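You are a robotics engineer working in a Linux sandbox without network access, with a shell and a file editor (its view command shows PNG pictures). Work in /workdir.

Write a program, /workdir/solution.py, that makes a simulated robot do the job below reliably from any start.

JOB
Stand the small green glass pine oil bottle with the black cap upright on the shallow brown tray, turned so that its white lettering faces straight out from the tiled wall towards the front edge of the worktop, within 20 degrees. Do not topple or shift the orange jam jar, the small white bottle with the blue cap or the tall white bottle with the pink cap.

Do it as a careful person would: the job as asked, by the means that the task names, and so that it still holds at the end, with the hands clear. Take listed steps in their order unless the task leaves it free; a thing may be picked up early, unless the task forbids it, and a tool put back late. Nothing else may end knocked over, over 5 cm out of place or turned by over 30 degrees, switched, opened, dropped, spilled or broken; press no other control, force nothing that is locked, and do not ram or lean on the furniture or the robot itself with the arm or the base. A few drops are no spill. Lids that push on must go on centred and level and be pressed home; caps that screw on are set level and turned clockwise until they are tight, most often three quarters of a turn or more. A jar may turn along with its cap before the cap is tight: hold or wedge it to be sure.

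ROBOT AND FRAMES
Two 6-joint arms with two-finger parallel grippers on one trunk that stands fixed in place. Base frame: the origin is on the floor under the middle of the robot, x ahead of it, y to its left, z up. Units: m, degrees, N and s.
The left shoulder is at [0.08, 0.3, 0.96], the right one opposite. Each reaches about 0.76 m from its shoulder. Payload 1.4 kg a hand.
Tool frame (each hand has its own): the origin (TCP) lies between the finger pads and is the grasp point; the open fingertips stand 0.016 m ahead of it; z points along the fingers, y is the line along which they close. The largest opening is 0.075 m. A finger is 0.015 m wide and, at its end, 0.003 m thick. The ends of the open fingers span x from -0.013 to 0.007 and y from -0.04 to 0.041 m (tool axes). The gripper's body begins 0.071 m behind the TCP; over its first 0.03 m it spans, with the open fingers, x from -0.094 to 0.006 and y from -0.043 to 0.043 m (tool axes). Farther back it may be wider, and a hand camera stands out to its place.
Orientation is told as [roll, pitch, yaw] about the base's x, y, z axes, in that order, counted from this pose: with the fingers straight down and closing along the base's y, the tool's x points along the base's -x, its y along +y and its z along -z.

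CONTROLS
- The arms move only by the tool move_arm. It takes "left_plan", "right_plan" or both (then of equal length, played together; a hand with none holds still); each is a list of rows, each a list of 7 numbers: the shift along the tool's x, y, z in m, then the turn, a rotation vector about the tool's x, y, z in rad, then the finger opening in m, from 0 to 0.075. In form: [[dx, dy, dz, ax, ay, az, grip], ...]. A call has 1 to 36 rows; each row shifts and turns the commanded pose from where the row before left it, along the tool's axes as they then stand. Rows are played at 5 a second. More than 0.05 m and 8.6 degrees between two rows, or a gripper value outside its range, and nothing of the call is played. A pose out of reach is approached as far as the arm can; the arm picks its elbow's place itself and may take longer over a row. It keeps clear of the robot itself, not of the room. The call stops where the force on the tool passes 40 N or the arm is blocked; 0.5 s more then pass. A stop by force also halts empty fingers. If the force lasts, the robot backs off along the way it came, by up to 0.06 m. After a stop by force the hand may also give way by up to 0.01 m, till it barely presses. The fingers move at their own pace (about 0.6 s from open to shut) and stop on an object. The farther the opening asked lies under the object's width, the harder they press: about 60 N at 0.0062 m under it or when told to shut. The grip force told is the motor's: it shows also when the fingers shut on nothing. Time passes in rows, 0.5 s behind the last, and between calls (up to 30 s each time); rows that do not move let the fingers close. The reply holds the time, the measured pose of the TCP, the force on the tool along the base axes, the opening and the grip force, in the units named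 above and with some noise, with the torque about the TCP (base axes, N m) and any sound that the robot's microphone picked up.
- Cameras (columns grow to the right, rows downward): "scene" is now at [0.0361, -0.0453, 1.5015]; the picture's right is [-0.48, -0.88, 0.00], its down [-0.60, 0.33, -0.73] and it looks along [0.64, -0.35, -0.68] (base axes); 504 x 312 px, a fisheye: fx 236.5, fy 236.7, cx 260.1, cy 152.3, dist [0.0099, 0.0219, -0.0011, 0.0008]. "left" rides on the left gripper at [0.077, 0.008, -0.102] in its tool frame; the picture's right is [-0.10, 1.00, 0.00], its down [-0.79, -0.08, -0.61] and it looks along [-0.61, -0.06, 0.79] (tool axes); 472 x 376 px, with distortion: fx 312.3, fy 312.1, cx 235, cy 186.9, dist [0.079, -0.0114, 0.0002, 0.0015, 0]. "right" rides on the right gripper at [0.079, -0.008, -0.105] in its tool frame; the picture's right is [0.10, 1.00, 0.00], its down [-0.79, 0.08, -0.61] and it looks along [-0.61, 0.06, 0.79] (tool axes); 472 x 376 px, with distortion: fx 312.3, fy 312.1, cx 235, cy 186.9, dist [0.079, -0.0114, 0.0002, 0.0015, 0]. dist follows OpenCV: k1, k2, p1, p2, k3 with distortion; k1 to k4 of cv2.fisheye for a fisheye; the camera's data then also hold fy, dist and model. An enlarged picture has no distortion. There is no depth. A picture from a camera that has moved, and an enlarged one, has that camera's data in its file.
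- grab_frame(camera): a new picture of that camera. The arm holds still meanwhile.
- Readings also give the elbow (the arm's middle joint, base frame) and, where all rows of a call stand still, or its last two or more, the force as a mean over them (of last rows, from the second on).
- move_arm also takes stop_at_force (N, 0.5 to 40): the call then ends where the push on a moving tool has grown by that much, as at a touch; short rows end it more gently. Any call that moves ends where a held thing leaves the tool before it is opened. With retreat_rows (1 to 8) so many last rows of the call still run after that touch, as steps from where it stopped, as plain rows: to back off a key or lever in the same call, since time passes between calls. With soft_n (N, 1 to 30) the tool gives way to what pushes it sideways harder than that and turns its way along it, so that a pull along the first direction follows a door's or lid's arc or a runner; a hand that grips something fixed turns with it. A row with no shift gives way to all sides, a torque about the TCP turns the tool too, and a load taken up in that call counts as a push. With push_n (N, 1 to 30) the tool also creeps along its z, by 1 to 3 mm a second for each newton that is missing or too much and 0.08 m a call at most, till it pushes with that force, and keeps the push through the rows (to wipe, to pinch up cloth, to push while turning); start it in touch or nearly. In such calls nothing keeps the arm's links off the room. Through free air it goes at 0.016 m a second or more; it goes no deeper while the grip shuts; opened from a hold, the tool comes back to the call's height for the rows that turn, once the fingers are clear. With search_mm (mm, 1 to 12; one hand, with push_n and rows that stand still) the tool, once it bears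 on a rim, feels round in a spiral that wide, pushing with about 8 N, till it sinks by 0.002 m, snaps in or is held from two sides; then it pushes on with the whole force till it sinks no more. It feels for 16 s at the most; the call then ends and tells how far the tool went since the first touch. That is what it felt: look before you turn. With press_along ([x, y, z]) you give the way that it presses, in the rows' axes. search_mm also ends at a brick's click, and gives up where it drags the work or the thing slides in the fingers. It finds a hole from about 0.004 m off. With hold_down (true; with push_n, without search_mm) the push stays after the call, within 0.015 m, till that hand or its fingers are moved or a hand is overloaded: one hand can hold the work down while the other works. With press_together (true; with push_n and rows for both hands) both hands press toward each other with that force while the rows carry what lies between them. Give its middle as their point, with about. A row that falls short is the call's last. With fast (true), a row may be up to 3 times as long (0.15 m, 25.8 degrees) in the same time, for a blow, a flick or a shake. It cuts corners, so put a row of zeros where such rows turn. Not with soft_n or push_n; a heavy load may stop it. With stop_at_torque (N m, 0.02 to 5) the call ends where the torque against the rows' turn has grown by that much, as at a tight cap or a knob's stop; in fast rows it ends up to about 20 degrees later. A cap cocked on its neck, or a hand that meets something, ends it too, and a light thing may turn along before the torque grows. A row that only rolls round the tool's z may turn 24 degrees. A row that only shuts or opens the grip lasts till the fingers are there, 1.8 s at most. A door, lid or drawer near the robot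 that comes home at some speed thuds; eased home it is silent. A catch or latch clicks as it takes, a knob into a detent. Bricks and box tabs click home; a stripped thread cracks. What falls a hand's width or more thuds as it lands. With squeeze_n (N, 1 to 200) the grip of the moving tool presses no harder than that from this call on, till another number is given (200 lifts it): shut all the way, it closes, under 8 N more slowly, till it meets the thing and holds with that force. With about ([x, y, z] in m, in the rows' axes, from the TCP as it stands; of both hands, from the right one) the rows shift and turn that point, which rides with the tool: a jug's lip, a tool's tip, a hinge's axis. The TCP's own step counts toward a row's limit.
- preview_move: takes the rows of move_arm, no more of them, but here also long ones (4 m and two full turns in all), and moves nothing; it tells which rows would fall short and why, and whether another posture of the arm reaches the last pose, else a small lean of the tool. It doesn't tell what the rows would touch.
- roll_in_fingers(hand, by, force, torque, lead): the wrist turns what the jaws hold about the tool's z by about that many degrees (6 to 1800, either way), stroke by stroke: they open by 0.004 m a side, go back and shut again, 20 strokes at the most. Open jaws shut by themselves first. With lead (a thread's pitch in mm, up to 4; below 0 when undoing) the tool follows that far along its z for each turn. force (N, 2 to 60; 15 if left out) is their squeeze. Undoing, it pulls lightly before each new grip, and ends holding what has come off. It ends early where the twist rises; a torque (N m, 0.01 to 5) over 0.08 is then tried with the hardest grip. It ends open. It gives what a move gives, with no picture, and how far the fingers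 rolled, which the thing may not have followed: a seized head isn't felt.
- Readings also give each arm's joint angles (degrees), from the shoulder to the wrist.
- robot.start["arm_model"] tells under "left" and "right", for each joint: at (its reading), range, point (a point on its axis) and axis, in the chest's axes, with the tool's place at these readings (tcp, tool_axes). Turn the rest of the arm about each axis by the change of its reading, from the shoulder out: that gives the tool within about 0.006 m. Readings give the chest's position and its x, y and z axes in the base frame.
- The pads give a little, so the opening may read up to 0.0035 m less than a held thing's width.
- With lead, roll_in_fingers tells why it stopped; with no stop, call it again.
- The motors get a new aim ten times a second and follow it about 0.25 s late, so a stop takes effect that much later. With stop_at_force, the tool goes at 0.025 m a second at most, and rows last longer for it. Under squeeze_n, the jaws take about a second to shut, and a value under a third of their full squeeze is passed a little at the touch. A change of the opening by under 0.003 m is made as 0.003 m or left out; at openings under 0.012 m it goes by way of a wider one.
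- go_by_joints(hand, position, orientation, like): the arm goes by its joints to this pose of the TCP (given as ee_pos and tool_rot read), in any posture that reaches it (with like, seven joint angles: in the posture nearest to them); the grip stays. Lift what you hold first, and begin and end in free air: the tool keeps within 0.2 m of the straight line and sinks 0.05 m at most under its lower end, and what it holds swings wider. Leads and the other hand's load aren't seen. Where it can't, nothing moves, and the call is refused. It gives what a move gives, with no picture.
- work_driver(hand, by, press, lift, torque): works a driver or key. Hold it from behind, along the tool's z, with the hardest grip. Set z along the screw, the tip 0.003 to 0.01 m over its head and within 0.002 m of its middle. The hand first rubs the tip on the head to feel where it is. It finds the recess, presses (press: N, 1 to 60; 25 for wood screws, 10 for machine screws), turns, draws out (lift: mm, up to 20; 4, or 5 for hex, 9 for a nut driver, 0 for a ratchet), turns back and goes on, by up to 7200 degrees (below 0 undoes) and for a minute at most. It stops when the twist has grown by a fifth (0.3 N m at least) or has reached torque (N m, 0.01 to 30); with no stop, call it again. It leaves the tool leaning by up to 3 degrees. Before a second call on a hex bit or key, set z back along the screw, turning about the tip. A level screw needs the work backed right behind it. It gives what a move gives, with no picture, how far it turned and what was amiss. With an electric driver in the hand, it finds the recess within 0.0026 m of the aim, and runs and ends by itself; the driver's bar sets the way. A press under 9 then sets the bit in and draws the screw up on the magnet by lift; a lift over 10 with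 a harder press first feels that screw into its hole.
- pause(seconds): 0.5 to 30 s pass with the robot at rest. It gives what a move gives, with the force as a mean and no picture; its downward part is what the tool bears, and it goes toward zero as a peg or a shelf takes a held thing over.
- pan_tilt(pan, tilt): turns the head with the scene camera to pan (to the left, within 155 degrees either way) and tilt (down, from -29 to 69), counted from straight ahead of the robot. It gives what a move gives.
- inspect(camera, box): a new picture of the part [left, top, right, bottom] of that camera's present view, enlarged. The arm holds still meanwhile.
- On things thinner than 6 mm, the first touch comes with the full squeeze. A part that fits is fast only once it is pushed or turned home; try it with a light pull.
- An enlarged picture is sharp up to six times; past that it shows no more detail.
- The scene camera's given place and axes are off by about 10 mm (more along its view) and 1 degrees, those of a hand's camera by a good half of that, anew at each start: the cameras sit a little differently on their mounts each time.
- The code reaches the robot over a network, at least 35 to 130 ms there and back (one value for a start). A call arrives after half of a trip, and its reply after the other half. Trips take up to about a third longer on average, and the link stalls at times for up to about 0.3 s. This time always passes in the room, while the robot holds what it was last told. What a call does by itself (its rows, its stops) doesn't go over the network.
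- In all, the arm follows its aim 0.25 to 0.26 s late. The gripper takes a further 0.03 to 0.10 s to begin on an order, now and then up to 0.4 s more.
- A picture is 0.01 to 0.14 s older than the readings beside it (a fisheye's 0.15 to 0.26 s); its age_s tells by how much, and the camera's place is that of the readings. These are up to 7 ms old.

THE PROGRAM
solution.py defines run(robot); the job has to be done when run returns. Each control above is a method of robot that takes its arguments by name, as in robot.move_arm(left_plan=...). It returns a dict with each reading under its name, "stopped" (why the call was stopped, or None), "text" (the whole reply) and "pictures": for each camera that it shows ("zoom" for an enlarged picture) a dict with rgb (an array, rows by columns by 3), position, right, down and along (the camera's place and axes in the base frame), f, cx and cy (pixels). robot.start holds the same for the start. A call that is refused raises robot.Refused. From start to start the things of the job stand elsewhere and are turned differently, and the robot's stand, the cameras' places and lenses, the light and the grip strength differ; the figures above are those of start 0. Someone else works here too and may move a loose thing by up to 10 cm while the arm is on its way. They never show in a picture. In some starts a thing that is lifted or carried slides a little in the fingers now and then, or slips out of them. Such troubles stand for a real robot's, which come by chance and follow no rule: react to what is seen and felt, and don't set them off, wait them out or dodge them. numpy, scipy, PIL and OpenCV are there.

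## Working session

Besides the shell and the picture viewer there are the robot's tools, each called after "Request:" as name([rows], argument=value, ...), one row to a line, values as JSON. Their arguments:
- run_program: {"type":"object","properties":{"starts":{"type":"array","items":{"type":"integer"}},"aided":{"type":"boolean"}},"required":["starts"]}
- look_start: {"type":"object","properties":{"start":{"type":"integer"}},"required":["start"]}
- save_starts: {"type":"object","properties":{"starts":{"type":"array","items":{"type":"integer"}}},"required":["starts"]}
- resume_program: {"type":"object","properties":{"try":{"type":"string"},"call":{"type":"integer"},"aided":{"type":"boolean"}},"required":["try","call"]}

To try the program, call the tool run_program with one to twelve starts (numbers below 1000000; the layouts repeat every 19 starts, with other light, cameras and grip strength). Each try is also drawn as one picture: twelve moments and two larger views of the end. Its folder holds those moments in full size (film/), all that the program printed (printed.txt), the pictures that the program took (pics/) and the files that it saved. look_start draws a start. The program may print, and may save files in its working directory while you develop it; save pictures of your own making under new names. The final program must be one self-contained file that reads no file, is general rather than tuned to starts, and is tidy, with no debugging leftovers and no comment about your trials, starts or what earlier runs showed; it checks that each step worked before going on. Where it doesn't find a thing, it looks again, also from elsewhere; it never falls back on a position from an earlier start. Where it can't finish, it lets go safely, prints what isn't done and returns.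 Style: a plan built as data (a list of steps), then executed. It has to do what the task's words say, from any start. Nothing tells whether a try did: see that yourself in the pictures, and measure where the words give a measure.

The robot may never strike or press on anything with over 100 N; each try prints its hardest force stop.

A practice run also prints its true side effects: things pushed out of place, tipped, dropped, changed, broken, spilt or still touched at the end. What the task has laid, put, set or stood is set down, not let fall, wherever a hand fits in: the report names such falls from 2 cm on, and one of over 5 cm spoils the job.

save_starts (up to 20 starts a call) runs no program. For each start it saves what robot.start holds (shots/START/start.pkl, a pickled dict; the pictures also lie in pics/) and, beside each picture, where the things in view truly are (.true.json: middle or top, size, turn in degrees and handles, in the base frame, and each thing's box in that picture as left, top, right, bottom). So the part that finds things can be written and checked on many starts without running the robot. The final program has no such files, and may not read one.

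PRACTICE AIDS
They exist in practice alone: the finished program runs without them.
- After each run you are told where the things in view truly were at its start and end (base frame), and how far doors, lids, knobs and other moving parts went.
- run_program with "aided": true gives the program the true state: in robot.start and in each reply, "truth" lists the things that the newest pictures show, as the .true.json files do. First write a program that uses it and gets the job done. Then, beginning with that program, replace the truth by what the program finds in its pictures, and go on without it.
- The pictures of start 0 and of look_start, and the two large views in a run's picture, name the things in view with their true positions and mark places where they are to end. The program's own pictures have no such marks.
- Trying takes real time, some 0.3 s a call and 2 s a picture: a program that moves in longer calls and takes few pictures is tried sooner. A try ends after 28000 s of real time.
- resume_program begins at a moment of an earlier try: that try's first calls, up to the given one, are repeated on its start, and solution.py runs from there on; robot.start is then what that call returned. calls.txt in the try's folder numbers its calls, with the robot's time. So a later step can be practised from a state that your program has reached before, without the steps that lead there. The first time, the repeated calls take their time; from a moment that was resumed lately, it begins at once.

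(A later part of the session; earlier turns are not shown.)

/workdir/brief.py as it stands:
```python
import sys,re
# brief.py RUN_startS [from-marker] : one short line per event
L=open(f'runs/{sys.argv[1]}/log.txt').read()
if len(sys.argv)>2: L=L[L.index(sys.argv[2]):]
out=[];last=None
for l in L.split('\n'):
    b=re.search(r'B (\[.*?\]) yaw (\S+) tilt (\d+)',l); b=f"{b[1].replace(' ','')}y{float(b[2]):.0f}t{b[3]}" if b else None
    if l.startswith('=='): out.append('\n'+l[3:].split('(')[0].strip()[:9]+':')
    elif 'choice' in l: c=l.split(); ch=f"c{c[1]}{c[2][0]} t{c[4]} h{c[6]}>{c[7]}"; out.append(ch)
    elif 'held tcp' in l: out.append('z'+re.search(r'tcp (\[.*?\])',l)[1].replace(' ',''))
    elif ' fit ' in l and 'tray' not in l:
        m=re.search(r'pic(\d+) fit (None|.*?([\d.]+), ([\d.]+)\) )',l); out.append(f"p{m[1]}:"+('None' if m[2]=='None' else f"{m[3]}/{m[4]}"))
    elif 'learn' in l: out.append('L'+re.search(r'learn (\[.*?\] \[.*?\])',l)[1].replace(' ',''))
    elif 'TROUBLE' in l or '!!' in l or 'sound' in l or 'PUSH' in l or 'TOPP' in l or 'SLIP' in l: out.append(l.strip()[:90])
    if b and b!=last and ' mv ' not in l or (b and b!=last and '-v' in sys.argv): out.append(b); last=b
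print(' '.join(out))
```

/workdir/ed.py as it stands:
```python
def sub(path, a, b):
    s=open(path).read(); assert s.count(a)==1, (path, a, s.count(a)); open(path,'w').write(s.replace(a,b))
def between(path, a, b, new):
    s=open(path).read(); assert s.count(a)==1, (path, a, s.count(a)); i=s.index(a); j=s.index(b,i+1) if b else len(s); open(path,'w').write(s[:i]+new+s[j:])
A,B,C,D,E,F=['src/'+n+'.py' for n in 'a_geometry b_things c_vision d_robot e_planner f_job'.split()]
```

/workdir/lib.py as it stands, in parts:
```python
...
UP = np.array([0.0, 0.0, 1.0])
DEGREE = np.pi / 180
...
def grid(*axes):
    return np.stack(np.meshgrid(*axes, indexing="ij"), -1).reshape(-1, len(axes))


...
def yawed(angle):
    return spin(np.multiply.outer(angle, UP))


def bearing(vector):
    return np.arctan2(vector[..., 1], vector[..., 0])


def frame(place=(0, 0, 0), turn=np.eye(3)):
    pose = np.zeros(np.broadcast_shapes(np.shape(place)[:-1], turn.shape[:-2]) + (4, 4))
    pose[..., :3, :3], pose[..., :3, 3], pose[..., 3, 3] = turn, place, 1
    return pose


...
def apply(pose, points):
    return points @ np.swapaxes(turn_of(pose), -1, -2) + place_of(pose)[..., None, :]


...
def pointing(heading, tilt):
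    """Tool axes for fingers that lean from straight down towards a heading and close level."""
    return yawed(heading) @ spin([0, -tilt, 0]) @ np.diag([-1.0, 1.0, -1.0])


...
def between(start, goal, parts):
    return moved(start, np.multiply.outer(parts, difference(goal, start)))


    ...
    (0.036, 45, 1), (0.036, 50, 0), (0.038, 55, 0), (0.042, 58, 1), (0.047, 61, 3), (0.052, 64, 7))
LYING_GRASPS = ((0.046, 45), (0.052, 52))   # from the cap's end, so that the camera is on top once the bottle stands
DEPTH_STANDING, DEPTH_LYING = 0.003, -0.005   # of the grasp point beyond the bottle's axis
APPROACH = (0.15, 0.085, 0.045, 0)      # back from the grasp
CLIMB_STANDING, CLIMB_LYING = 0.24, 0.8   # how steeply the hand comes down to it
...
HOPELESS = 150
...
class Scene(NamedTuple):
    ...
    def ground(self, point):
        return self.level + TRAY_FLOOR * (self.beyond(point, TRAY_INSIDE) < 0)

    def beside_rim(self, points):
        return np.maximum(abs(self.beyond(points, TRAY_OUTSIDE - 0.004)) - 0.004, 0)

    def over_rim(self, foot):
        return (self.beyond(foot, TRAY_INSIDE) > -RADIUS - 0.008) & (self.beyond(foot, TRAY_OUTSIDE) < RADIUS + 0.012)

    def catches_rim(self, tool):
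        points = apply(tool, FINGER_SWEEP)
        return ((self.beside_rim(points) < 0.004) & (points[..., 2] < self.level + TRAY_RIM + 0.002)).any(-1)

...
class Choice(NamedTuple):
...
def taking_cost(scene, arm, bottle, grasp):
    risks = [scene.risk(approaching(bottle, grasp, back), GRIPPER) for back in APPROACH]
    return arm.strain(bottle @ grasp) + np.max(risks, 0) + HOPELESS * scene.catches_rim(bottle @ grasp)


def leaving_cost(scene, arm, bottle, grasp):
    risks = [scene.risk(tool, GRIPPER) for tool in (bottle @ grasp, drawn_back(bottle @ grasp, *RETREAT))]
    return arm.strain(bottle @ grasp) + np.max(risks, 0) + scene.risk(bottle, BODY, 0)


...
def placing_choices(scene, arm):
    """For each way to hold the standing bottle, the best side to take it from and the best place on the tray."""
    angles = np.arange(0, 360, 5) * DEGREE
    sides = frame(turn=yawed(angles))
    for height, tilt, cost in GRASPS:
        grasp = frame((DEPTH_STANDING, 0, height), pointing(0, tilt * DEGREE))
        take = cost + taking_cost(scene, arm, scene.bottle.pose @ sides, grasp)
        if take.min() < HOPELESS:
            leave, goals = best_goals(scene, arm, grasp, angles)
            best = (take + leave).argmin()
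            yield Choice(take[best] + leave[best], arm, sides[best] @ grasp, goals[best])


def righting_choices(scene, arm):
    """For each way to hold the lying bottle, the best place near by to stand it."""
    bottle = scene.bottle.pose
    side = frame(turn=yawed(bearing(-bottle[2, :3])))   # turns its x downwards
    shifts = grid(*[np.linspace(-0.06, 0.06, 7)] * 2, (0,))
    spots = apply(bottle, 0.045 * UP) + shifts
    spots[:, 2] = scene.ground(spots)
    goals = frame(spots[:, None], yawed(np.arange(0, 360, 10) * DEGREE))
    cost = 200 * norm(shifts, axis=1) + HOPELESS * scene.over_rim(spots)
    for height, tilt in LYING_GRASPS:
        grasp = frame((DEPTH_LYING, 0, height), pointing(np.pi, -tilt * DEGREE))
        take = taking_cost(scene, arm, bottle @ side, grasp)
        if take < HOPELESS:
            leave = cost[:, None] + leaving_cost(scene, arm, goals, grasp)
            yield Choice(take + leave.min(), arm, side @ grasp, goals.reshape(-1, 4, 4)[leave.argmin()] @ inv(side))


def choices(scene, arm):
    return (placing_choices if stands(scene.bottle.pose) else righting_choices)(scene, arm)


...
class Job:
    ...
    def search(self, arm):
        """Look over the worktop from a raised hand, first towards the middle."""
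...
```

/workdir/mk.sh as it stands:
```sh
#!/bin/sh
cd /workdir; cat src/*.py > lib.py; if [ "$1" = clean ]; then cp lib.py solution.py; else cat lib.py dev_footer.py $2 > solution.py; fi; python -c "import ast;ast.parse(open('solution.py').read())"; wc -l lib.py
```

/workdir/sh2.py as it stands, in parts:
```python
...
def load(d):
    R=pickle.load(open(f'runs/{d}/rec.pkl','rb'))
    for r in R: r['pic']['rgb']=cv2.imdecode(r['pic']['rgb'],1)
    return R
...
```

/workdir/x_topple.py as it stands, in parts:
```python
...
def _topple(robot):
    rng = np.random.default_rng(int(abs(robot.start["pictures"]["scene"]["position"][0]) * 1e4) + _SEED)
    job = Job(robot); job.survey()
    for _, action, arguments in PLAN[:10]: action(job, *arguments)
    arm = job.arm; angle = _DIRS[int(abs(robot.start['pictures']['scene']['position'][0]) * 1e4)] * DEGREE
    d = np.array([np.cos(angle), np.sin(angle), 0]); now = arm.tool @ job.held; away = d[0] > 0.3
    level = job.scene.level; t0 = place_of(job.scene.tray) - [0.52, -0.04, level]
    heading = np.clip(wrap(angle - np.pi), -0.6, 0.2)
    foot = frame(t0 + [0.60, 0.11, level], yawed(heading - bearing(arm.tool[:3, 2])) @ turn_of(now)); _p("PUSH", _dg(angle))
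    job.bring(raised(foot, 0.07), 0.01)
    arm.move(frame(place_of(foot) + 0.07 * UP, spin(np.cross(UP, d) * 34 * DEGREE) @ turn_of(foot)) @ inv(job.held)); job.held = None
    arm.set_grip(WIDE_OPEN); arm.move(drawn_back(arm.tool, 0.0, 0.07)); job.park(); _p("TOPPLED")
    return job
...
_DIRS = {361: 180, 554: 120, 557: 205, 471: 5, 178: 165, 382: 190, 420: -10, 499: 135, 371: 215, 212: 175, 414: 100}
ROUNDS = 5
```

Request:
run_program(starts=[0,2,4,6,8,15,16], aided=true)

```text
start 0: the program ran to its end; ended at 363 s after 200 calls; force stops 0; side effects: none; picture: runs/033_start0/film.png
truly, at the start (base frame, m): pine oil bottle middle [0.68, 0.15, 0.959], turned -40.0 degrees; finds tray middle [0.52, -0.04, 0.921], turned -90.0 degrees; ink remover bottle middle [0.54, -0.1, 0.968], turned -90.0 degrees; preserve jar middle [0.69, -0.08, 0.966], turned 12.0 degrees; silk wash bottle middle [0.551, -0.32, 1.005], turned 79.0 degrees; scouring sponge middle [0.628, 0.249, 0.987]; sponge middle [0.625, 0.24, 0.928]; dish cloth middle [0.641, 0.249, 0.953], its own corners [[0.64, 0.297, 0.946], [0.634, 0.291, 0.947], [0.569, 0.276, 0.941], [0.585, 0.281, 0.95]], 38% lying open; room light switch middle [0.245, -0.79, 1.174], turned to 10.0 degrees (shut -10.0, open 10.0); lid middle [0.68, 0.15, 0.997], turned -40.0 degrees; second filling valve middle [0.408, -0.672, 1.368], turned to -0.0 degrees (shut 0.0, open 90.0)
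truly, at the end (base frame, m): pine oil bottle middle [0.524, -0.005, 0.963], turned -87.0 degrees; finds tray middle [0.521, -0.04, 0.921], turned -90.0 degrees; ink remover bottle middle [0.54, -0.1, 0.968], turned -90.0 degrees; preserve jar middle [0.69, -0.08, 0.966], turned 12.0 degrees; silk wash bottle middle [0.551, -0.32, 1.005], turned 79.0 degrees; scouring sponge middle [0.628, 0.249, 0.987]; sponge middle [0.625, 0.24, 0.928]; dish cloth middle [0.641, 0.249, 0.953], its own corners [[0.64, 0.297, 0.946], [0.634, 0.291, 0.947], [0.569, 0.276, 0.941], [0.585, 0.281, 0.95]], 38% lying open; lid middle [0.524, -0.005, 1.001], turned -87.0 degrees; second filling valve middle [0.408, -0.672, 1.368], turned to -0.0 degrees (shut 0.0, open 90.0)
truly, parts that move: room light switch turns from -10 (shut) to 10 (open) degrees: 10 at the start, 10 to 10 on the way, 10 at the end; second filling valve turns from 0 (shut) to 90 (open) degrees: -0 at the start, -0 to -0 on the way, -0 at the end; tap spout turns from -37 (shut) to 20 (open) degrees: -37 at the start, -37 to -37 on the way, -37 at the end; cold tap turns from 0 (shut) to 90 (open) degrees: 0 at the start, 0 to 0 on the way, 0 at the end; hot tap turns from 0 (shut) to 90 (open) degrees: -0 at the start, -0 to -0 on the way, -0 at the end
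Done: the bottle stands on the tray with its lettering facing out from the wall.

start 2: the program ran to its end; ended at 644 s after 347 calls; force stops 0; side effects: none; picture: runs/033_start2/film.png
truly, at the start (base frame, m): pine oil bottle middle [0.68, 0.15, 0.959], turned -40.0 degrees; finds tray middle [0.52, -0.04, 0.921], turned -90.0 degrees; ink remover bottle middle [0.54, -0.1, 0.968], turned -90.0 degrees; preserve jar middle [0.684, -0.023, 0.966], turned -1.0 degrees; silk wash bottle middle [0.583, -0.219, 1.005], turned -102.0 degrees; scouring sponge middle [0.628, 0.249, 0.987]; sponge middle [0.625, 0.24, 0.928]; dish cloth middle [0.641, 0.249, 0.953], its own corners [[0.64, 0.297, 0.946], [0.634, 0.291, 0.947], [0.569, 0.276, 0.941], [0.585, 0.281, 0.95]], 38% lying open; room light switch middle [0.245, -0.79, 1.174], turned to 10.0 degrees (shut -10.0, open 10.0); lid middle [0.68, 0.15, 0.997], turned -40.0 degrees; second filling valve middle [0.408, -0.672, 1.368], turned to -0.0 degrees (shut 0.0, open 90.0)
truly, at the end (base frame, m): pine oil bottle middle [0.529, -0.035, 0.963], turned -91.0 degrees; finds tray middle [0.523, -0.043, 0.921], turned -91.0 degrees; ink remover bottle middle [0.542, -0.102, 0.968], turned -90.0 degrees; preserve jar middle [0.684, -0.023, 0.966], turned -1.0 degrees; silk wash bottle middle [0.583, -0.219, 1.005], turned -102.0 degrees; scouring sponge middle [0.628, 0.249, 0.987]; sponge middle [0.625, 0.24, 0.928]; dish cloth middle [0.641, 0.249, 0.953], its own corners [[0.64, 0.297, 0.946], [0.634, 0.291, 0.947], [0.569, 0.276, 0.941], [0.585, 0.281, 0.95]], 38% lying open; room light switch middle [0.245, -0.79, 1.174], turned to 10.0 degrees (shut -10.0, open 10.0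); lid middle [0.529, -0.035, 1.001], turned -91.0 degrees; second filling valve middle [0.408, -0.672, 1.368], turned to -0.0 degrees (shut 0.0, open 90.0)
truly, parts that move: room light switch turns from -10 (shut) to 10 (open) degrees: 10 at the start, 10 to 10 on the way, 10 at the end; second filling valve turns from 0 (shut) to 90 (open) degrees: -0 at the start, -0 to -0 on the way, -0 at the end; tap spout turns from -37 (shut) to 20 (open) degrees: -37 at the start, -37 to -37 on the way, -37 at the end; cold tap turns from 0 (shut) to 90 (open) degrees: 0 at the start, 0 to 0 on the way, 0 at the end; hot tap turns from 0 (shut) to 90 (open) degrees: -0 at the start, -0 to -0 on the way, -0 at the end
Done: the bottle stands on the tray with its lettering facing out from the wall.

start 4: the program ran to its end; ended at 802 s after 434 calls; force stops 0; side effects: none; picture: runs/033_start4/film.png
truly, at the start (base frame, m): pine oil bottle middle [0.68, 0.15, 0.959], turned -40.0 degrees; finds tray middle [0.52, -0.04, 0.921], turned -90.0 degrees; ink remover bottle middle [0.54, -0.1, 0.968], turned -90.0 degrees; preserve jar middle [0.636, -0.069, 0.966], turned 139.0 degrees; silk wash bottle middle [0.561, -0.288, 1.005], turned 146.0 degrees; scouring sponge middle [0.628, 0.249, 0.987]; sponge middle [0.625, 0.24, 0.928]; dish cloth middle [0.641, 0.249, 0.953], its own corners [[0.64, 0.297, 0.946], [0.634, 0.291, 0.947], [0.569, 0.276, 0.941], [0.585, 0.281, 0.95]], 38% lying open; room light switch middle [0.245, -0.79, 1.174], turned to 10.0 degrees (shut -10.0, open 10.0); lid middle [0.68, 0.15, 0.997], turned -40.0 degrees; second filling valve middle [0.408, -0.672, 1.368], turned to -0.0 degrees (shut 0.0, open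 90.0)
truly, at the end (base frame, m): pine oil bottle middle [0.526, -0.033, 0.963], turned -99.0 degrees; finds tray middle [0.52, -0.04, 0.921], turned -90.0 degrees; ink remover bottle middle [0.54, -0.1, 0.968], turned -90.0 degrees; preserve jar middle [0.636, -0.069, 0.966], turned 139.0 degrees; silk wash bottle middle [0.561, -0.288, 1.005], turned 146.0 degrees; scouring sponge middle [0.631, 0.25, 0.989]; sponge middle [0.625, 0.24, 0.928]; dish cloth middle [0.641, 0.25, 0.952], its own corners [[0.64, 0.297, 0.946], [0.634, 0.291, 0.947], [0.569, 0.277, 0.94], [0.585, 0.282, 0.95]], 37% lying open; room light switch middle [0.245, -0.79, 1.174], turned to 10.0 degrees (shut -10.0, open 10.0); lid middle [0.526, -0.033, 1.001], turned -99.0 degrees; second filling valve middle [0.408, -0.672, 1.368], turned to -0.0 degrees (shut 0.0, open 90.0)
truly, parts that move: room light switch turns from -10 (shut) to 10 (open) degrees: 10 at the start, 10 to 10 on the way, 10 at the end; second filling valve turns from 0 (shut) to 90 (open) degrees: -0 at the start, -0 to -0 on the way, -0 at the end; tap spout turns from -37 (shut) to 20 (open) degrees: -37 at the start, -37 to -37 on the way, -37 at the end; cold tap turns from 0 (shut) to 90 (open) degrees: 0 at the start, 0 to 0 on the way, 0 at the end; hot tap turns from 0 (shut) to 90 (open) degrees: -0 at the start, -0 to -0 on the way, -0 at the end
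Could not carry the bottle over the tray and turn it: the left arm was stopped: stopped in row 9 (left hand): the held thing left the tool; the commanded pose is now the measured one.
Done: the bottle stands on the tray with its lettering facing out from the wall.

start 6: the program ran to its end; ended at 659 s after 363 calls; force stops 0; side effects: none; picture: runs/033_start6/film.png
truly, at the start (base frame, m): pine oil bottle middle [0.68, 0.15, 0.959], turned -40.0 degrees; finds tray middle [0.52, -0.04, 0.921], turned -90.0 degrees; ink remover bottle middle [0.54, -0.1, 0.968], turned -90.0 degrees; preserve jar middle [0.708, -0.127, 0.966], turned -159.0 degrees; silk wash bottle middle [0.581, -0.239, 1.005], turned 126.0 degrees; scouring sponge middle [0.628, 0.249, 0.987]; sponge middle [0.625, 0.24, 0.928]; dish cloth middle [0.641, 0.249, 0.953], its own corners [[0.64, 0.297, 0.946], [0.634, 0.291, 0.947], [0.569, 0.276, 0.941], [0.585, 0.281, 0.95]], 38% lying open; lid middle [0.68, 0.15, 0.997], turned -40.0 degrees
truly, at the end (base frame, m): pine oil bottle middle [0.524, -0.035, 0.963], turned -94.0 degrees; finds tray middle [0.52, -0.04, 0.921], turned -90.0 degrees; ink remover bottle middle [0.54, -0.1, 0.968], turned -90.0 degrees; preserve jar middle [0.708, -0.127, 0.966], turned -159.0 degrees; silk wash bottle middle [0.581, -0.239, 1.005], turned 126.0 degrees; scouring sponge middle [0.628, 0.249, 0.988]; sponge middle [0.625, 0.24, 0.928]; dish cloth middle [0.641, 0.249, 0.953], its own corners [[0.64, 0.297, 0.946], [0.634, 0.291, 0.947], [0.569, 0.276, 0.941], [0.585, 0.281, 0.95]], 38% lying open; room light switch middle [0.245, -0.79, 1.174], turned to 10.0 degrees (shut -10.0, open 10.0); lid middle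 [0.524, -0.035, 1.001], turned -94.0 degrees; second filling valve middle [0.408, -0.672, 1.368], turned to -0.0 degrees (shut 0.0, open 90.0)
truly, parts that move: tap spout turns from -37 (shut) to 20 (open) degrees: -37 at the start, -37 to -37 on the way, -37 at the end; cold tap turns from 0 (shut) to 90 (open) degrees: 0 at the start, 0 to 0 on the way, 0 at the end; hot tap turns from 0 (shut) to 90 (open) degrees: -0 at the start, -0 to -0 on the way, -0 at the end; room light switch turns from -10 (shut) to 10 (open) degrees: 10 at the start, 10 to 10 on the way, 10 at the end; second filling valve turns from 0 (shut) to 90 (open) degrees: -0 at the start, -0 to -0 on the way, -0 at the end
Could not hover before the bottle: the bottle seems to have moved.
Done: the bottle stands on the tray with its lettering facing out from the wall.

start 8: the program ran to its end; ended at 92 s after 60 calls; force stops 0; side effects: pine oil tipped; pine oil was dropped, not set down; pine oil bottle was let fall 8 cm into its place; picture: runs/033_start8/film.png
truly, at the start (base frame, m): pine oil bottle middle [0.68, 0.15, 0.959], turned -40.0 degrees; finds tray middle [0.52, -0.04, 0.921], turned -90.0 degrees; ink remover bottle middle [0.54, -0.1, 0.968], turned -90.0 degrees; preserve jar middle [0.669, 0.041, 0.966], turned -1.0 degrees; silk wash bottle middle [0.558, -0.221, 1.005], turned 172.0 degrees; scouring sponge middle [0.628, 0.249, 0.987]; sponge middle [0.625, 0.24, 0.928]; dish cloth middle [0.641, 0.249, 0.953], its own corners [[0.64, 0.297, 0.946], [0.634, 0.291, 0.947], [0.569, 0.276, 0.941], [0.585, 0.281, 0.95]], 38% lying open; lid middle [0.68, 0.15, 0.997], turned -40.0 degrees
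truly, at the end (base frame, m): pine oil bottle middle [0.532, 0.077, 0.932], turned -80.0 degrees; finds tray middle [0.52, -0.04, 0.921], turned -90.0 degrees; ink remover bottle middle [0.54, -0.1, 0.968], turned -90.0 degrees; preserve jar middle [0.669, 0.041, 0.966], turned -1.0 degrees; silk wash bottle middle [0.558, -0.221, 1.005], turned 172.0 degrees; lid middle [0.494, 0.07, 0.932], turned -80.0 degrees; scouring sponge middle [0.628, 0.249, 0.987]; sponge middle [0.625, 0.24, 0.928]; dish cloth middle [0.641, 0.249, 0.953], its own corners [[0.64, 0.297, 0.946], [0.634, 0.291, 0.947], [0.569, 0.276, 0.941], [0.585, 0.281, 0.95]], 38% lying open; second filling valve middle [0.408, -0.672, 1.368], turned to -0.0 degrees (shut 0.0, open 90.0)
truly, parts that move: tap spout turns from -37 (shut) to 20 (open) degrees: -37 at the start, -37 to -37 on the way, -37 at the end; cold tap turns from 0 (shut) to 90 (open) degrees: 0 at the start, 0 to 0 on the way, 0 at the end; hot tap turns from 0 (shut) to 90 (open) degrees: -0 at the start, -0 to -0 on the way, -0 at the end; second filling valve turns from 0 (shut) to 90 (open) degrees: -0 at the start, -0 to -0 on the way, -0 at the end
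Could not choose a hand: no hand can get at the bottle and the tray safely.
Could not choose a hand: no hand can get at the bottle and the tray safely.
Could not choose a hand: no hand can get at the bottle and the tray safely.
Could not choose a hand: no hand can get at the bottle and the tray safely.
Could not choose a hand: no hand can get at the bottle and the tray safely.
Not done: the bottle is not upright; the bottle is not on the tray; the bottle is not facing out from the wall.

start 15: the program ran to its end; ended at 442 s after 239 calls; force stops 0; side effects: none; picture: runs/033_start15/film.png
truly, at the start (base frame, m): pine oil bottle middle [0.68, 0.15, 0.959], turned -40.0 degrees; finds tray middle [0.52, -0.04, 0.921], turned -90.0 degrees; ink remover bottle middle [0.54, -0.1, 0.968], turned -90.0 degrees; preserve jar middle [0.631, -0.056, 0.966], turned 110.0 degrees; silk wash bottle middle [0.584, -0.243, 1.005], turned -151.0 degrees; scouring sponge middle [0.628, 0.249, 0.987]; sponge middle [0.625, 0.24, 0.928]; dish cloth middle [0.641, 0.249, 0.953], its own corners [[0.64, 0.297, 0.946], [0.634, 0.291, 0.947], [0.569, 0.276, 0.941], [0.585, 0.281, 0.95]], 38% lying open; room light switch middle [0.245, -0.79, 1.174], turned to 10.0 degrees (shut -10.0, open 10.0); lid middle [0.68, 0.15, 0.997], turned -40.0 degrees; second filling valve middle [0.408, -0.672, 1.368], turned to -0.0 degrees (shut 0.0, open 90.0)
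truly, at the end (base frame, m): pine oil bottle middle [0.525, -0.032, 0.963], turned -87.0 degrees; finds tray middle [0.52, -0.04, 0.921], turned -90.0 degrees; ink remover bottle middle [0.54, -0.1, 0.968], turned -90.0 degrees; preserve jar middle [0.631, -0.056, 0.966], turned 110.0 degrees; silk wash bottle middle [0.584, -0.243, 1.005], turned -151.0 degrees; scouring sponge middle [0.628, 0.249, 0.987]; sponge middle [0.625, 0.24, 0.928]; dish cloth middle [0.641, 0.249, 0.953], its own corners [[0.64, 0.297, 0.946], [0.634, 0.291, 0.947], [0.569, 0.276, 0.941], [0.585, 0.281, 0.95]], 38% lying open; lid middle [0.525, -0.032, 1.001], turned -87.0 degrees; second filling valve middle [0.408, -0.672, 1.368], turned to -0.0 degrees (shut 0.0, open 90.0)
truly, parts that move: room light switch turns from -10 (shut) to 10 (open) degrees: 10 at the start, 10 to 10 on the way, 10 at the end; second filling valve turns from 0 (shut) to 90 (open) degrees: -0 at the start, -0 to -0 on the way, -0 at the end; tap spout turns from -37 (shut) to 20 (open) degrees: -37 at the start, -37 to -37 on the way, -37 at the end; cold tap turns from 0 (shut) to 90 (open) degrees: 0 at the start, 0 to 0 on the way, 0 at the end; hot tap turns from 0 (shut) to 90 (open) degrees: -0 at the start, -0 to -0 on the way, -0 at the end
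Could not lift: the left arm was stopped: stopped in row 6 (left hand): the held thing left the tool; the commanded pose is now the measured one.
Done: the bottle stands on the tray with its lettering facing out from the wall.

start 16: the program ran to its end; ended at 63 s after 29 calls; force stops 0; side effects: pine oil/cap is still touched; picture: runs/033_start16/film.png
truly, at the start (base frame, m): pine oil bottle middle [0.68, 0.15, 0.959], turned -40.0 degrees; finds tray middle [0.52, -0.04, 0.921], turned -90.0 degrees; ink remover bottle middle [0.54, -0.1, 0.968], turned -90.0 degrees; preserve jar middle [0.694, -0.058, 0.966], turned -81.0 degrees; silk wash bottle middle [0.58, -0.246, 1.005], turned 111.0 degrees; room light switch middle [0.245, -0.79, 1.174], turned to 10.0 degrees (shut -10.0, open 10.0); second filling valve middle [0.408, -0.672, 1.368], turned to -0.0 degrees (shut 0.0, open 90.0); scouring sponge middle [0.628, 0.249, 0.987]
truly, at the end (base frame, m): pine oil bottle middle [0.637, 0.126, 0.959], turned -65.0 degrees; finds tray middle [0.52, -0.04, 0.921], turned -90.0 degrees; ink remover bottle middle [0.54, -0.1, 0.968], turned -90.0 degrees; preserve jar middle [0.694, -0.058, 0.966], turned -81.0 degrees; silk wash bottle middle [0.58, -0.246, 1.005], turned 111.0 degrees; lid middle [0.636, 0.126, 0.997], turned -65.0 degrees; scouring sponge middle [0.628, 0.249, 0.987]; dish cloth middle [0.641, 0.249, 0.953], its own corners [[0.64, 0.297, 0.946], [0.634, 0.291, 0.947], [0.569, 0.276, 0.941], [0.585, 0.281, 0.95]], 38% lying open; sponge middle [0.625, 0.24, 0.928]; bin bag roll middle [0.795, 0.085, 0.943], turned -93.0 degrees; cold tap middle [0.805, 0.32, 0.957], turned to 0.0 degrees (shut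 0.0, open 90.0); tap spout middle [0.731, 0.436, 1.105], turned to -37.0 degrees (shut -37.0, open 20.0); room light switch middle [0.245, -0.79, 1.174], turned to 10.0 degrees (shut -10.0, open 10.0); hot tap middle [0.805, 0.44, 0.957], turned to -0.0 degrees (shut 0.0, open 90.0); sink plug middle [0.802, 0.469, 0.927], turned -90.0 degrees; second filling valve middle [0.408, -0.672, 1.368], turned to -0.0 degrees (shut 0.0, open 90.0)
truly, parts that move: room light switch turns from -10 (shut) to 10 (open) degrees: 10 at the start, 10 to 10 on the way, 10 at the end; second filling valve turns from 0 (shut) to 90 (open) degrees: -0 at the start, -0 to -0 on the way, -0 at the end; tap spout turns from -37 (shut) to 20 (open) degrees: -37 at the start, -37 to -37 on the way, -37 at the end; cold tap turns from 0 (shut) to 90 (open) degrees: 0 at the start, 0 to 0 on the way, 0 at the end; hot tap turns from 0 (shut) to 90 (open) degrees: -0 at the start, -0 to -0 on the way, -0 at the end
prelude failed the left arm was stopped: stopped in row 7 (left hand): the held thing left the tool; the commanded pose is now the measured one
```

```bash
cd /workdir && python - <<'E'
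import re
for s in (0,2):
    last=None;step='';prev=[]
    for l in open(f'runs/033_start{s}/log.txt'):
        if l.startswith('=='): step=l.strip()
        if 'choice' in l: ch=l.strip()
        m=re.search(r' T (\[.*?\])',l)
        if m and m[1]!=last:
            if last: print(s,step,ch,'\n'.join(x[:170] for x in prev[-3:]),l[:170],sep='\n')
            last=m[1]
        prev.append(l.rstrip())
E
grep -n 'tray \[\|choice' runs/033_start8/log.txt | cut -c1-230 | tail -4
```

```text
0
== withdraw () #123
choice 9.6 left tilt 45.0 head -0.2 40.0 goal [512, 95, 930] [0.0, 0.0, 1.0] 124.0 elbow 94.9 1.1
   #122 t222.5 mv [512, 92, 976] err [3, 1, 4] [0.4, -1.5, 0.3] sag [0.0, 0.1, 0.2, 0.5, -0.3, -0.0] w 0.0354 B [514, 105, 959] yaw -153.0 tilt 2 T [520, -40] q [42, 38, 
== let go () #122
== withdraw () #123
   #124 t226.9 mv [463, 54, 1008] err [-3, 0, -4] [0.5, 1.0, -0.4] sag [-0.1, 0.2, -0.6, 0.4, 0.2, 0.4] w 0.0575 B [516, 105, 959] yaw -153.0 tilt 0 T [521, -40] q [50, 3
2
== withdraw () #124
choice 22.3 left tilt 45.0 head 28.1 40.0 goal [512, 107, 925] [0.0, 0.0, 1.0] 40.0 elbow 60.8 0.5
   #123 t233.1 mv [511, 104, 969] err [1, 1, 4] [0.2, -0.6, 0.1] sag [0.0, -0.0, 0.3, -0.0, 0.1, 0.1] w 0.0354 B [515, 98, 959] yaw 145.0 tilt 1 T [520, -40] q [40, 43, 7
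== let go () #123
== withdraw () #124
   #125 t237.1 mv [464, 68, 1001] err [-1, 2, -1] [0.1, 0.1, -0.2] sag [0.1, 0.7, -1.1, 0.9, 0.2, 0.5] w 0.0584 B [516, 98, 959] yaw 145.0 tilt 0 T [523, -43] q [47, 43, 
78:   tray [501, -36, 921] 89.6 facing 179.5 {'jam ': [650, 47], 'blue': [519, -96], 'pink': [537, -218], 'pile': [617, 257]} bottle [557, 89, 940] ['the bottle is not upright', 'the bottle is not on the tray', 'the bottle is not 
86:   tray [501, -36, 921] 89.6 facing 179.5 {'jam ': [650, 47], 'blue': [519, -96], 'pink': [537, -218], 'pile': [617, 256]} bottle [557, 89, 940] ['the bottle is not upright', 'the bottle is not on the tray', 'the bottle is not 
94:   tray [501, -36, 921] 89.6 facing 179.5 {'jam ': [649, 47], 'blue': [519, -96], 'pink': [537, -218], 'pile': [618, 256]} bottle [557, 89, 940] ['the bottle is not upright', 'the bottle is not on the tray', 'the bottle is not 
102:   tray [501, -36, 921] 89.6 facing 179.5 {'jam ': [650, 46], 'blue': [519, -96], 'pink': [537, -218], 'pile': [618, 257]} bottle [557, 89, 940] ['the bottle is not upright', 'the bottle is not on the tray', 'the bottle is not
```

```bash
cd /workdir && python - <<'E'
from ed import *
sub(E,'''LYING_GRASPS = ((0.046, 45), (0.052, 52))   # from the cap's end, so that the camera is on top once the bottle stands
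DEPTH_STANDING, DEPTH_LYING = 0.003, -0.005   # of the grasp point beyond the bottle's axis
''','''DEPTH = 0.003   # of the grasp point beyond the standing bottle's axis
LYING_GRASPS = ((0.046, 45), (0.052, 42), (0.052, 52))   # from the cap's end: the camera is on top once it stands
LYING_ROLLS = (  # roll in degrees, to keep a finger above a rim beside the bottle; depth; cost
    (0, -0.005, 0), (20, -0.011, 10), (-20, -0.011, 10))
''')
sub(E,"frame((DEPTH_STANDING, 0, height)","frame((DEPTH, 0, height)")
between(E,"def righting_choices(","def choices(",'''def righting_choices(scene, arm):
    """For each way to hold the lying bottle, the best place near by to stand it."""
    bottle, (rolls, depths, costs) = scene.bottle.pose, np.transpose(LYING_ROLLS)
    sides = frame(turn=yawed(bearing(-bottle[2, :3]) + rolls * DEGREE))   # these turn its x downwards
    shifts = grid(*[np.linspace(-0.06, 0.06, 7)] * 2, (0,))
    spots = apply(bottle, 0.045 * UP) + shifts
    spots[:, 2] = scene.ground(spots)
    goals = frame(spots[:, None], yawed(np.arange(0, 360, 10) * DEGREE))
    cost = 200 * norm(shifts, axis=1) + HOPELESS * scene.over_rim(spots)
    for height, tilt in LYING_GRASPS:
        grasps = frame(grid(depths, (0,), (height,)), pointing(np.pi, -tilt * DEGREE))
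        take = costs + taking_cost(scene, arm, bottle @ sides, grasps)
        side, grasp = sides[take.argmin()], grasps[take.argmin()]
        if take.min() < HOPELESS:
            leave = cost[:, None] + leaving_cost(scene, arm, goals, grasp)
            goal = goals.reshape(-1, 4, 4)[leave.argmin()] @ inv(side)
            yield Choice(take.min() + leave.min(), arm, side @ grasp, goal)


''')
sub(E,"self.beside_rim(points) < 0.004","self.beside_rim(points) < 0.006")
E
./mk.sh; awk 'length>120' lib.py
python - <<'E'
import pickle,glob
for s in range(19):
    try:
        st=pickle.load(open(f'/workdir/shots/{s}/start.pkl','rb')); print(s,int(abs(st['pictures']['scene']['position'][0])*1e4),end='; ')
    except Exception as e: print(s,'-',end='; ')
E
grep -h PUSH runs/033_*/log.txt
```

```text
1225 lib.py
0 361; 1 554; 2 557; 3 354; 4 554; 5 471; 6 178; 7 406; 8 382; 9 408; 10 420; 11 544; 12 499; 13 371; 14 281; 15 212; 16 414; 17 428; 18 319; PUSH 180.0
PUSH 175.0
PUSH 100.0
PUSH 205.0
PUSH 120.0
PUSH 165.0
PUSH 190.0
```

```bash
cd /workdir && sed -e 's/^_DIRS = .*/_DIRS = {382: 190, 361: 195, 178: 185, 212: 200, 499: 190, 557: 205}\n_Y = {382: .11, 361: .10, 178: .085, 212: .11, 499: .095, 557: .11}/' -e "s/t0 + \[0.60, 0.11, level\]/t0 + [0.60, _Y[int(abs(robot.start['pictures']['scene']['position'][0]) * 1e4)], level]/" -e 's/^ROUNDS = 5/ROUNDS = 2/' x_topple.py > x_rim.py && ./mk.sh dev x_rim.py
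```

```text
1225 lib.py
```

Request:
run_program(starts=[8,0,6,15,12], aided=true)

```text
start 8: the program ran to its end; ended at 386 s after 200 calls; force stops 0; side effects: none; picture: runs/034_start8/film.png
truly, at the start (base frame, m): pine oil bottle middle [0.68, 0.15, 0.959], turned -40.0 degrees; finds tray middle [0.52, -0.04, 0.921], turned -90.0 degrees; ink remover bottle middle [0.54, -0.1, 0.968], turned -90.0 degrees; preserve jar middle [0.669, 0.041, 0.966], turned -1.0 degrees; silk wash bottle middle [0.558, -0.221, 1.005], turned 172.0 degrees; scouring sponge middle [0.628, 0.249, 0.987]; sponge middle [0.625, 0.24, 0.928]; dish cloth middle [0.641, 0.249, 0.953], its own corners [[0.64, 0.297, 0.946], [0.634, 0.291, 0.947], [0.569, 0.276, 0.941], [0.585, 0.281, 0.95]], 38% lying open; lid middle [0.68, 0.15, 0.997], turned -40.0 degrees
truly, at the end (base frame, m): pine oil bottle middle [0.521, -0.015, 0.963], turned -88.0 degrees; finds tray middle [0.52, -0.04, 0.921], turned -90.0 degrees; ink remover bottle middle [0.54, -0.1, 0.968], turned -90.0 degrees; preserve jar middle [0.669, 0.041, 0.966], turned -1.0 degrees; silk wash bottle middle [0.558, -0.221, 1.005], turned 172.0 degrees; scouring sponge middle [0.628, 0.249, 0.988]; sponge middle [0.625, 0.24, 0.928]; dish cloth middle [0.641, 0.249, 0.953], its own corners [[0.64, 0.297, 0.946], [0.634, 0.291, 0.947], [0.569, 0.276, 0.941], [0.585, 0.281, 0.95]], 38% lying open; lid middle [0.521, -0.015, 1.001], turned -88.0 degrees; second filling valve middle [0.408, -0.672, 1.368], turned to -0.0 degrees (shut 0.0, open 90.0)
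truly, parts that move: tap spout turns from -37 (shut) to 20 (open) degrees: -37 at the start, -37 to -37 on the way, -37 at the end; cold tap turns from 0 (shut) to 90 (open) degrees: 0 at the start, 0 to 0 on the way, 0 at the end; hot tap turns from 0 (shut) to 90 (open) degrees: -0 at the start, -0 to -0 on the way, -0 at the end; second filling valve turns from 0 (shut) to 90 (open) degrees: -0 at the start, -0 to -0 on the way, -0 at the end
Done: the bottle stands on the tray with its lettering facing out from the wall.

start 0: the program ran to its end; ended at 364 s after 195 calls; force stops 0; side effects: none; picture: runs/034_start0/film.png
truly, at the start (base frame, m): pine oil bottle middle [0.68, 0.15, 0.959], turned -40.0 degrees; finds tray middle [0.52, -0.04, 0.921], turned -90.0 degrees; ink remover bottle middle [0.54, -0.1, 0.968], turned -90.0 degrees; preserve jar middle [0.69, -0.08, 0.966], turned 12.0 degrees; silk wash bottle middle [0.551, -0.32, 1.005], turned 79.0 degrees; scouring sponge middle [0.628, 0.249, 0.987]; sponge middle [0.625, 0.24, 0.928]; dish cloth middle [0.641, 0.249, 0.953], its own corners [[0.64, 0.297, 0.946], [0.634, 0.291, 0.947], [0.569, 0.276, 0.941], [0.585, 0.281, 0.95]], 38% lying open; room light switch middle [0.245, -0.79, 1.174], turned to 10.0 degrees (shut -10.0, open 10.0); lid middle [0.68, 0.15, 0.997], turned -40.0 degrees; second filling valve middle [0.408, -0.672, 1.368], turned to -0.0 degrees (shut 0.0, open 90.0)
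truly, at the end (base frame, m): pine oil bottle middle [0.522, -0.02, 0.963], turned -87.0 degrees; finds tray middle [0.52, -0.04, 0.921], turned -90.0 degrees; ink remover bottle middle [0.54, -0.1, 0.968], turned -90.0 degrees; preserve jar middle [0.69, -0.08, 0.966], turned 12.0 degrees; silk wash bottle middle [0.551, -0.32, 1.005], turned 79.0 degrees; scouring sponge middle [0.628, 0.249, 0.987]; sponge middle [0.625, 0.24, 0.928]; dish cloth middle [0.641, 0.249, 0.953], its own corners [[0.64, 0.297, 0.946], [0.634, 0.291, 0.947], [0.569, 0.276, 0.941], [0.585, 0.281, 0.95]], 38% lying open; lid middle [0.522, -0.02, 1.001], turned -87.0 degrees; second filling valve middle [0.408, -0.672, 1.368], turned to -0.0 degrees (shut 0.0, open 90.0)
truly, parts that move: room light switch turns from -10 (shut) to 10 (open) degrees: 10 at the start, 10 to 10 on the way, 10 at the end; second filling valve turns from 0 (shut) to 90 (open) degrees: -0 at the start, -0 to -0 on the way, -0 at the end; tap spout turns from -37 (shut) to 20 (open) degrees: -37 at the start, -37 to -37 on the way, -37 at the end; cold tap turns from 0 (shut) to 90 (open) degrees: 0 at the start, 0 to 0 on the way, 0 at the end; hot tap turns from 0 (shut) to 90 (open) degrees: -0 at the start, -0 to -0 on the way, -0 at the end
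Done: the bottle stands on the tray with its lettering facing out from the wall.

start 6: the program ran to its end; ended at 410 s after 215 calls; force stops 0; side effects: none; picture: runs/034_start6/film.png
truly, at the start (base frame, m): pine oil bottle middle [0.68, 0.15, 0.959], turned -40.0 degrees; finds tray middle [0.52, -0.04, 0.921], turned -90.0 degrees; ink remover bottle middle [0.54, -0.1, 0.968], turned -90.0 degrees; preserve jar middle [0.708, -0.127, 0.966], turned -159.0 degrees; silk wash bottle middle [0.581, -0.239, 1.005], turned 126.0 degrees; scouring sponge middle [0.628, 0.249, 0.987]; sponge middle [0.625, 0.24, 0.928]; dish cloth middle [0.641, 0.249, 0.953], its own corners [[0.64, 0.297, 0.946], [0.634, 0.291, 0.947], [0.569, 0.276, 0.941], [0.585, 0.281, 0.95]], 38% lying open; lid middle [0.68, 0.15, 0.997], turned -40.0 degrees
truly, at the end (base frame, m): pine oil bottle middle [0.529, -0.034, 0.963], turned 42.0 degrees; finds tray middle [0.52, -0.04, 0.921], turned -90.0 degrees; ink remover bottle middle [0.54, -0.1, 0.968], turned -90.0 degrees; preserve jar middle [0.708, -0.127, 0.966], turned -159.0 degrees; silk wash bottle middle [0.581, -0.239, 1.005], turned 126.0 degrees; scouring sponge middle [0.628, 0.249, 0.987]; sponge middle [0.625, 0.24, 0.928]; dish cloth middle [0.641, 0.249, 0.953], its own corners [[0.64, 0.297, 0.946], [0.634, 0.291, 0.947], [0.569, 0.276, 0.941], [0.585, 0.281, 0.95]], 38% lying open; room light switch middle [0.245, -0.79, 1.174], turned to 10.0 degrees (shut -10.0, open 10.0); lid middle [0.529, -0.034, 1.001], turned 42.0 degrees; second filling valve middle [0.408, -0.672, 1.368], turned to -0.0 degrees (shut 0.0, open 90.0)
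truly, parts that move: tap spout turns from -37 (shut) to 20 (open) degrees: -37 at the start, -37 to -37 on the way, -37 at the end; cold tap turns from 0 (shut) to 90 (open) degrees: 0 at the start, 0 to 0 on the way, 0 at the end; hot tap turns from 0 (shut) to 90 (open) degrees: -0 at the start, -0 to -0 on the way, -0 at the end; room light switch turns from -10 (shut) to 10 (open) degrees: 10 at the start, 10 to 10 on the way, 10 at the end; second filling valve turns from 0 (shut) to 90 (open) degrees: -0 at the start, -0 to -0 on the way, -0 at the end
Not done: the bottle is not facing out from the wall.

start 15: the program ran to its end; ended at 388 s after 196 calls; force stops 0; side effects: none; picture: runs/034_start15/film.png
truly, at the start (base frame, m): pine oil bottle middle [0.68, 0.15, 0.959], turned -40.0 degrees; finds tray middle [0.52, -0.04, 0.921], turned -90.0 degrees; ink remover bottle middle [0.54, -0.1, 0.968], turned -90.0 degrees; preserve jar middle [0.631, -0.056, 0.966], turned 110.0 degrees; silk wash bottle middle [0.584, -0.243, 1.005], turned -151.0 degrees; scouring sponge middle [0.628, 0.249, 0.987]; sponge middle [0.625, 0.24, 0.928]; dish cloth middle [0.641, 0.249, 0.953], its own corners [[0.64, 0.297, 0.946], [0.634, 0.291, 0.947], [0.569, 0.276, 0.941], [0.585, 0.281, 0.95]], 38% lying open; room light switch middle [0.245, -0.79, 1.174], turned to 10.0 degrees (shut -10.0, open 10.0); lid middle [0.68, 0.15, 0.997], turned -40.0 degrees; second filling valve middle [0.408, -0.672, 1.368], turned to -0.0 degrees (shut 0.0, open 90.0)
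truly, at the end (base frame, m): pine oil bottle middle [0.538, 0.0, 0.963], turned -103.0 degrees; finds tray middle [0.52, -0.04, 0.921], turned -90.0 degrees; ink remover bottle middle [0.54, -0.1, 0.968], turned -90.0 degrees; preserve jar middle [0.631, -0.056, 0.966], turned 110.0 degrees; silk wash bottle middle [0.584, -0.243, 1.005], turned -151.0 degrees; scouring sponge middle [0.628, 0.249, 0.987]; sponge middle [0.625, 0.24, 0.928]; dish cloth middle [0.641, 0.249, 0.953], its own corners [[0.64, 0.297, 0.946], [0.634, 0.291, 0.947], [0.569, 0.276, 0.941], [0.585, 0.281, 0.95]], 38% lying open; lid middle [0.538, 0.0, 1.001], turned -103.0 degrees; second filling valve middle [0.408, -0.672, 1.368], turned to -0.0 degrees (shut 0.0, open 90.0)
truly, parts that move: room light switch turns from -10 (shut) to 10 (open) degrees: 10 at the start, 10 to 10 on the way, 10 at the end; second filling valve turns from 0 (shut) to 90 (open) degrees: -0 at the start, -0 to -0 on the way, -0 at the end; tap spout turns from -37 (shut) to 20 (open) degrees: -37 at the start, -37 to -37 on the way, -37 at the end; cold tap turns from 0 (shut) to 90 (open) degrees: 0 at the start, 0 to 0 on the way, 0 at the end; hot tap turns from 0 (shut) to 90 (open) degrees: -0 at the start, -0 to -0 on the way, -0 at the end
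Could not carry the bottle over the tray and turn it: the left arm was stopped: stopped in row 10 (left hand): the held thing left the tool; the commanded pose is now the measured one.
Not done: the bottle is not facing out from the wall.

start 12: the program ran to its end; ended at 375 s after 195 calls; force stops 0; side effects: none; picture: runs/034_start12/film.png
truly, at the start (base frame, m): pine oil bottle middle [0.68, 0.15, 0.959], turned -40.0 degrees; finds tray middle [0.52, -0.04, 0.921], turned -90.0 degrees; ink remover bottle middle [0.54, -0.1, 0.968], turned -90.0 degrees; preserve jar middle [0.689, 0.027, 0.966], turned 3.0 degrees; silk wash bottle middle [0.587, -0.263, 1.005], turned -121.0 degrees; scouring sponge middle [0.628, 0.249, 0.987]; sponge middle [0.625, 0.24, 0.928]; dish cloth middle [0.641, 0.249, 0.953], its own corners [[0.64, 0.297, 0.946], [0.634, 0.291, 0.947], [0.569, 0.276, 0.941], [0.585, 0.281, 0.95]], 38% lying open; room light switch middle [0.245, -0.79, 1.174], turned to 10.0 degrees (shut -10.0, open 10.0); lid middle [0.68, 0.15, 0.997], turned -40.0 degrees; second filling valve middle [0.408, -0.672, 1.368], turned to -0.0 degrees (shut 0.0, open 90.0)
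truly, at the end (base frame, m): pine oil bottle middle [0.521, -0.036, 0.963], turned -55.0 degrees; finds tray middle [0.52, -0.04, 0.921], turned -90.0 degrees; ink remover bottle middle [0.54, -0.1, 0.968], turned -90.0 degrees; preserve jar middle [0.689, 0.027, 0.966], turned 3.0 degrees; silk wash bottle middle [0.587, -0.263, 1.005], turned -121.0 degrees; scouring sponge middle [0.628, 0.249, 0.987]; sponge middle [0.625, 0.24, 0.928]; dish cloth middle [0.641, 0.249, 0.953], its own corners [[0.64, 0.297, 0.946], [0.634, 0.291, 0.947], [0.569, 0.276, 0.941], [0.585, 0.281, 0.95]], 38% lying open; room light switch middle [0.245, -0.79, 1.174], turned to 10.0 degrees (shut -10.0, open 10.0); lid middle [0.521, -0.036, 1.001], turned -55.0 degrees; second filling valve middle [0.408, -0.672, 1.368], turned to -0.0 degrees (shut 0.0, open 90.0)
truly, parts that move: room light switch turns from -10 (shut) to 10 (open) degrees: 10 at the start, 10 to 10 on the way, 10 at the end; second filling valve turns from 0 (shut) to 90 (open) degrees: -0 at the start, -0 to -0 on the way, -0 at the end; tap spout turns from -37 (shut) to 20 (open) degrees: -37 at the start, -37 to -37 on the way, -37 at the end; cold tap turns from 0 (shut) to 90 (open) degrees: 0 at the start, 0 to 0 on the way, 0 at the end; hot tap turns from 0 (shut) to 90 (open) degrees: -0 at the start, -0 to -0 on the way, -0 at the end
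Could not carry the bottle over the tray and turn it: the bottle doesn't show between the fingers.
Not done: the bottle is not facing out from the wall.
```

```bash
cd /workdir && for s in 8 0 6 15 12; do echo "--- $s"; sed -n '/TOPPLED/,$p' runs/034_start$s/log.txt | grep -m1 -o 'B \[.*tilt [0-9]*'; python brief.py 034_start$s 'TOPPLED' | grep '^bring\|^grip\|^lift' | head -3 | cut -c1-200; done; python brief.py 034_start12 'TOPPLED' | tail -8 | cut -c1-900;  python brief.py 034_start15 'TOPPLED' | tail -4 | cut -c1-900
```

```text
--- 8
B [531, 111, 932] yaw -85.0 tilt 90
bring the: c9.0l t42.0 h4.6>50.0 p19:0.67/0.0 L[-4,1,0][-0.0,0.3,-0.9] 
grip: p20:0.64/0.0 [531,112,932]y-85t90 z[2,0,46] 
lift: p21:0.69/0.0 [532,112,960]y-84t90 z[3,0,46] 
--- 0
B [538, 108, 932] yaw 109.0 tilt 90
bring the: c7.6l t42.0 h19.0>40.0 p19:0.73/0.0 L[-1,-1,-3][-1.2,3.5,-0.9] p20:0.71/0.0 L[-1,-1,-2][-0.4,1.3,-1.6] 
grip: p21:0.55/0.0 [538,109,932]y110t90 z[1,4,50] 
lift: p22:0.61/0.0 [540,107,963]y110t90 z[1,4,48] 
--- 6
B [530, 83, 932] yaw -86.0 tilt 90
bring the: c16.3l t42.0 h-12.6>40.0 p19:0.66/0.0 L[-2,-1,-1][0.0,-0.3,-1.3] 
grip: p20:0.62/0.0 [530,82,932]y-87t91 z[-1,-1,48] 
lift: p21:0.57/0.0 [530,83,963]y-87t91 z[-1,0,45] 
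--- 15
B [540, 103, 932] yaw -69.0 tilt 90
bring the: c6.8l t42.0 h21.2>40.0 p19:0.66/0.0 L[2,-3,-1][-0.8,2.0,-1.5] p20:0.64/0.0 L[1,0,-1][-0.4,1.0,-0.9] 
grip: p21:0.6/0.0 [540,104,932]y-70t90 z[-2,0,46] 
lift: p22:0.66/0.0 [545,102,961]y-70t90 z[-2,0,46] 
--- 12
B [536, 87, 932] yaw -74.0 tilt 90
bring the: c10.8l t45.0 h16.3>-90.0 p19:0.65/0.0 L[0,1,3][1.1,-3.8,-0.0] 
grip: p20:0.46/0.0 [537,85,932]y-76t91 z[0,0,44] 
lift: p21:0.46/0.0 [539,86,967]y-77t91 z[0,1,40] 
see that : 
carry the: p56:0.69/0.0 [483,123,974]y49t0 z[0,2,52] p57:0.69/0.0 [482,115,971]y42t1 z[-1,2,52] p58:0.65/0.0 [486,104,972]y35t1 z[-1,2,52] p59:0.66/0.0 [488,92,978]y28t1 z[-1,2,52] p60:0.7/0.0 [487,82,984]y22t1 z[-1,2,52] p61:0.63/0.0 [490,72,988]y15t1 z[0,0,53] p62:0.6/0.0 [489,63,986]y9t2 z[-1,2,54] p63:0.63/0.0 [493,51,989]y2t1 z[-1,2,54] p64:0.65/0.0 [494,43,984]y-5t2 z[1,0,55] p65:0.64/0.0 [497,32,991]y-11t2 z[1,-1,55] p66:0.65/0.0 [498,25,989]y-18t2 z[0,-1,55] p67:0.64/0.0 [500,14,987]y-25t1 z[0,-1,55] p68:0.63/0.0 [504,5,985]y-31t2 z[-1,2,54] p69:0.61/0.0 [510,-7,982]y-39t2 z[-1,2,54] p70:0.61/0.0 [510,-18,980]y-45t1 z[-1,2,54] p71:0.57/0.0 [515,-31,976]y-54t1 z[-1,2,54] 
see that : 
lower: p74:0.55/0.0 [515,-32,970]y-54t1 z[-1,2,54] 
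set the b: 
let go: 
withdraw: 
survey: p77:0.56/0.87 [521,-36,963]y-55t0 p77:0.49/0.0
see that : 
carry the: p66:0.65/0.85 [542,100,972]y-138t0 z[-3,0,53] p67:0.66/0.85 [541,90,979]y-133t0 z[-3,1,53] p68:0.65/0.85 [539,80,986]y-127t0 z[-3,0,53] p69:0.65/0.85 [537,73,987]y-122t0 z[-3,0,53] p70:0.65/0.85 [535,64,988]y-117t0 z[-3,0,53] p71:0.66/0.85 [533,54,988]y-112t0 z[-2,0,53] p72:0.66/0.86 [532,45,989]y-107t0 z[-2,0,53] !! stopped in row 10 (left hand): the held thing left the tool; the commanded pose is now  TROUBLE the left arm was stopped: stopped in row 10 (left hand): the held thing left the t 
recover: 
survey: p75:0.53/0.88 [538,0,963]y-103t0 p75:None
```

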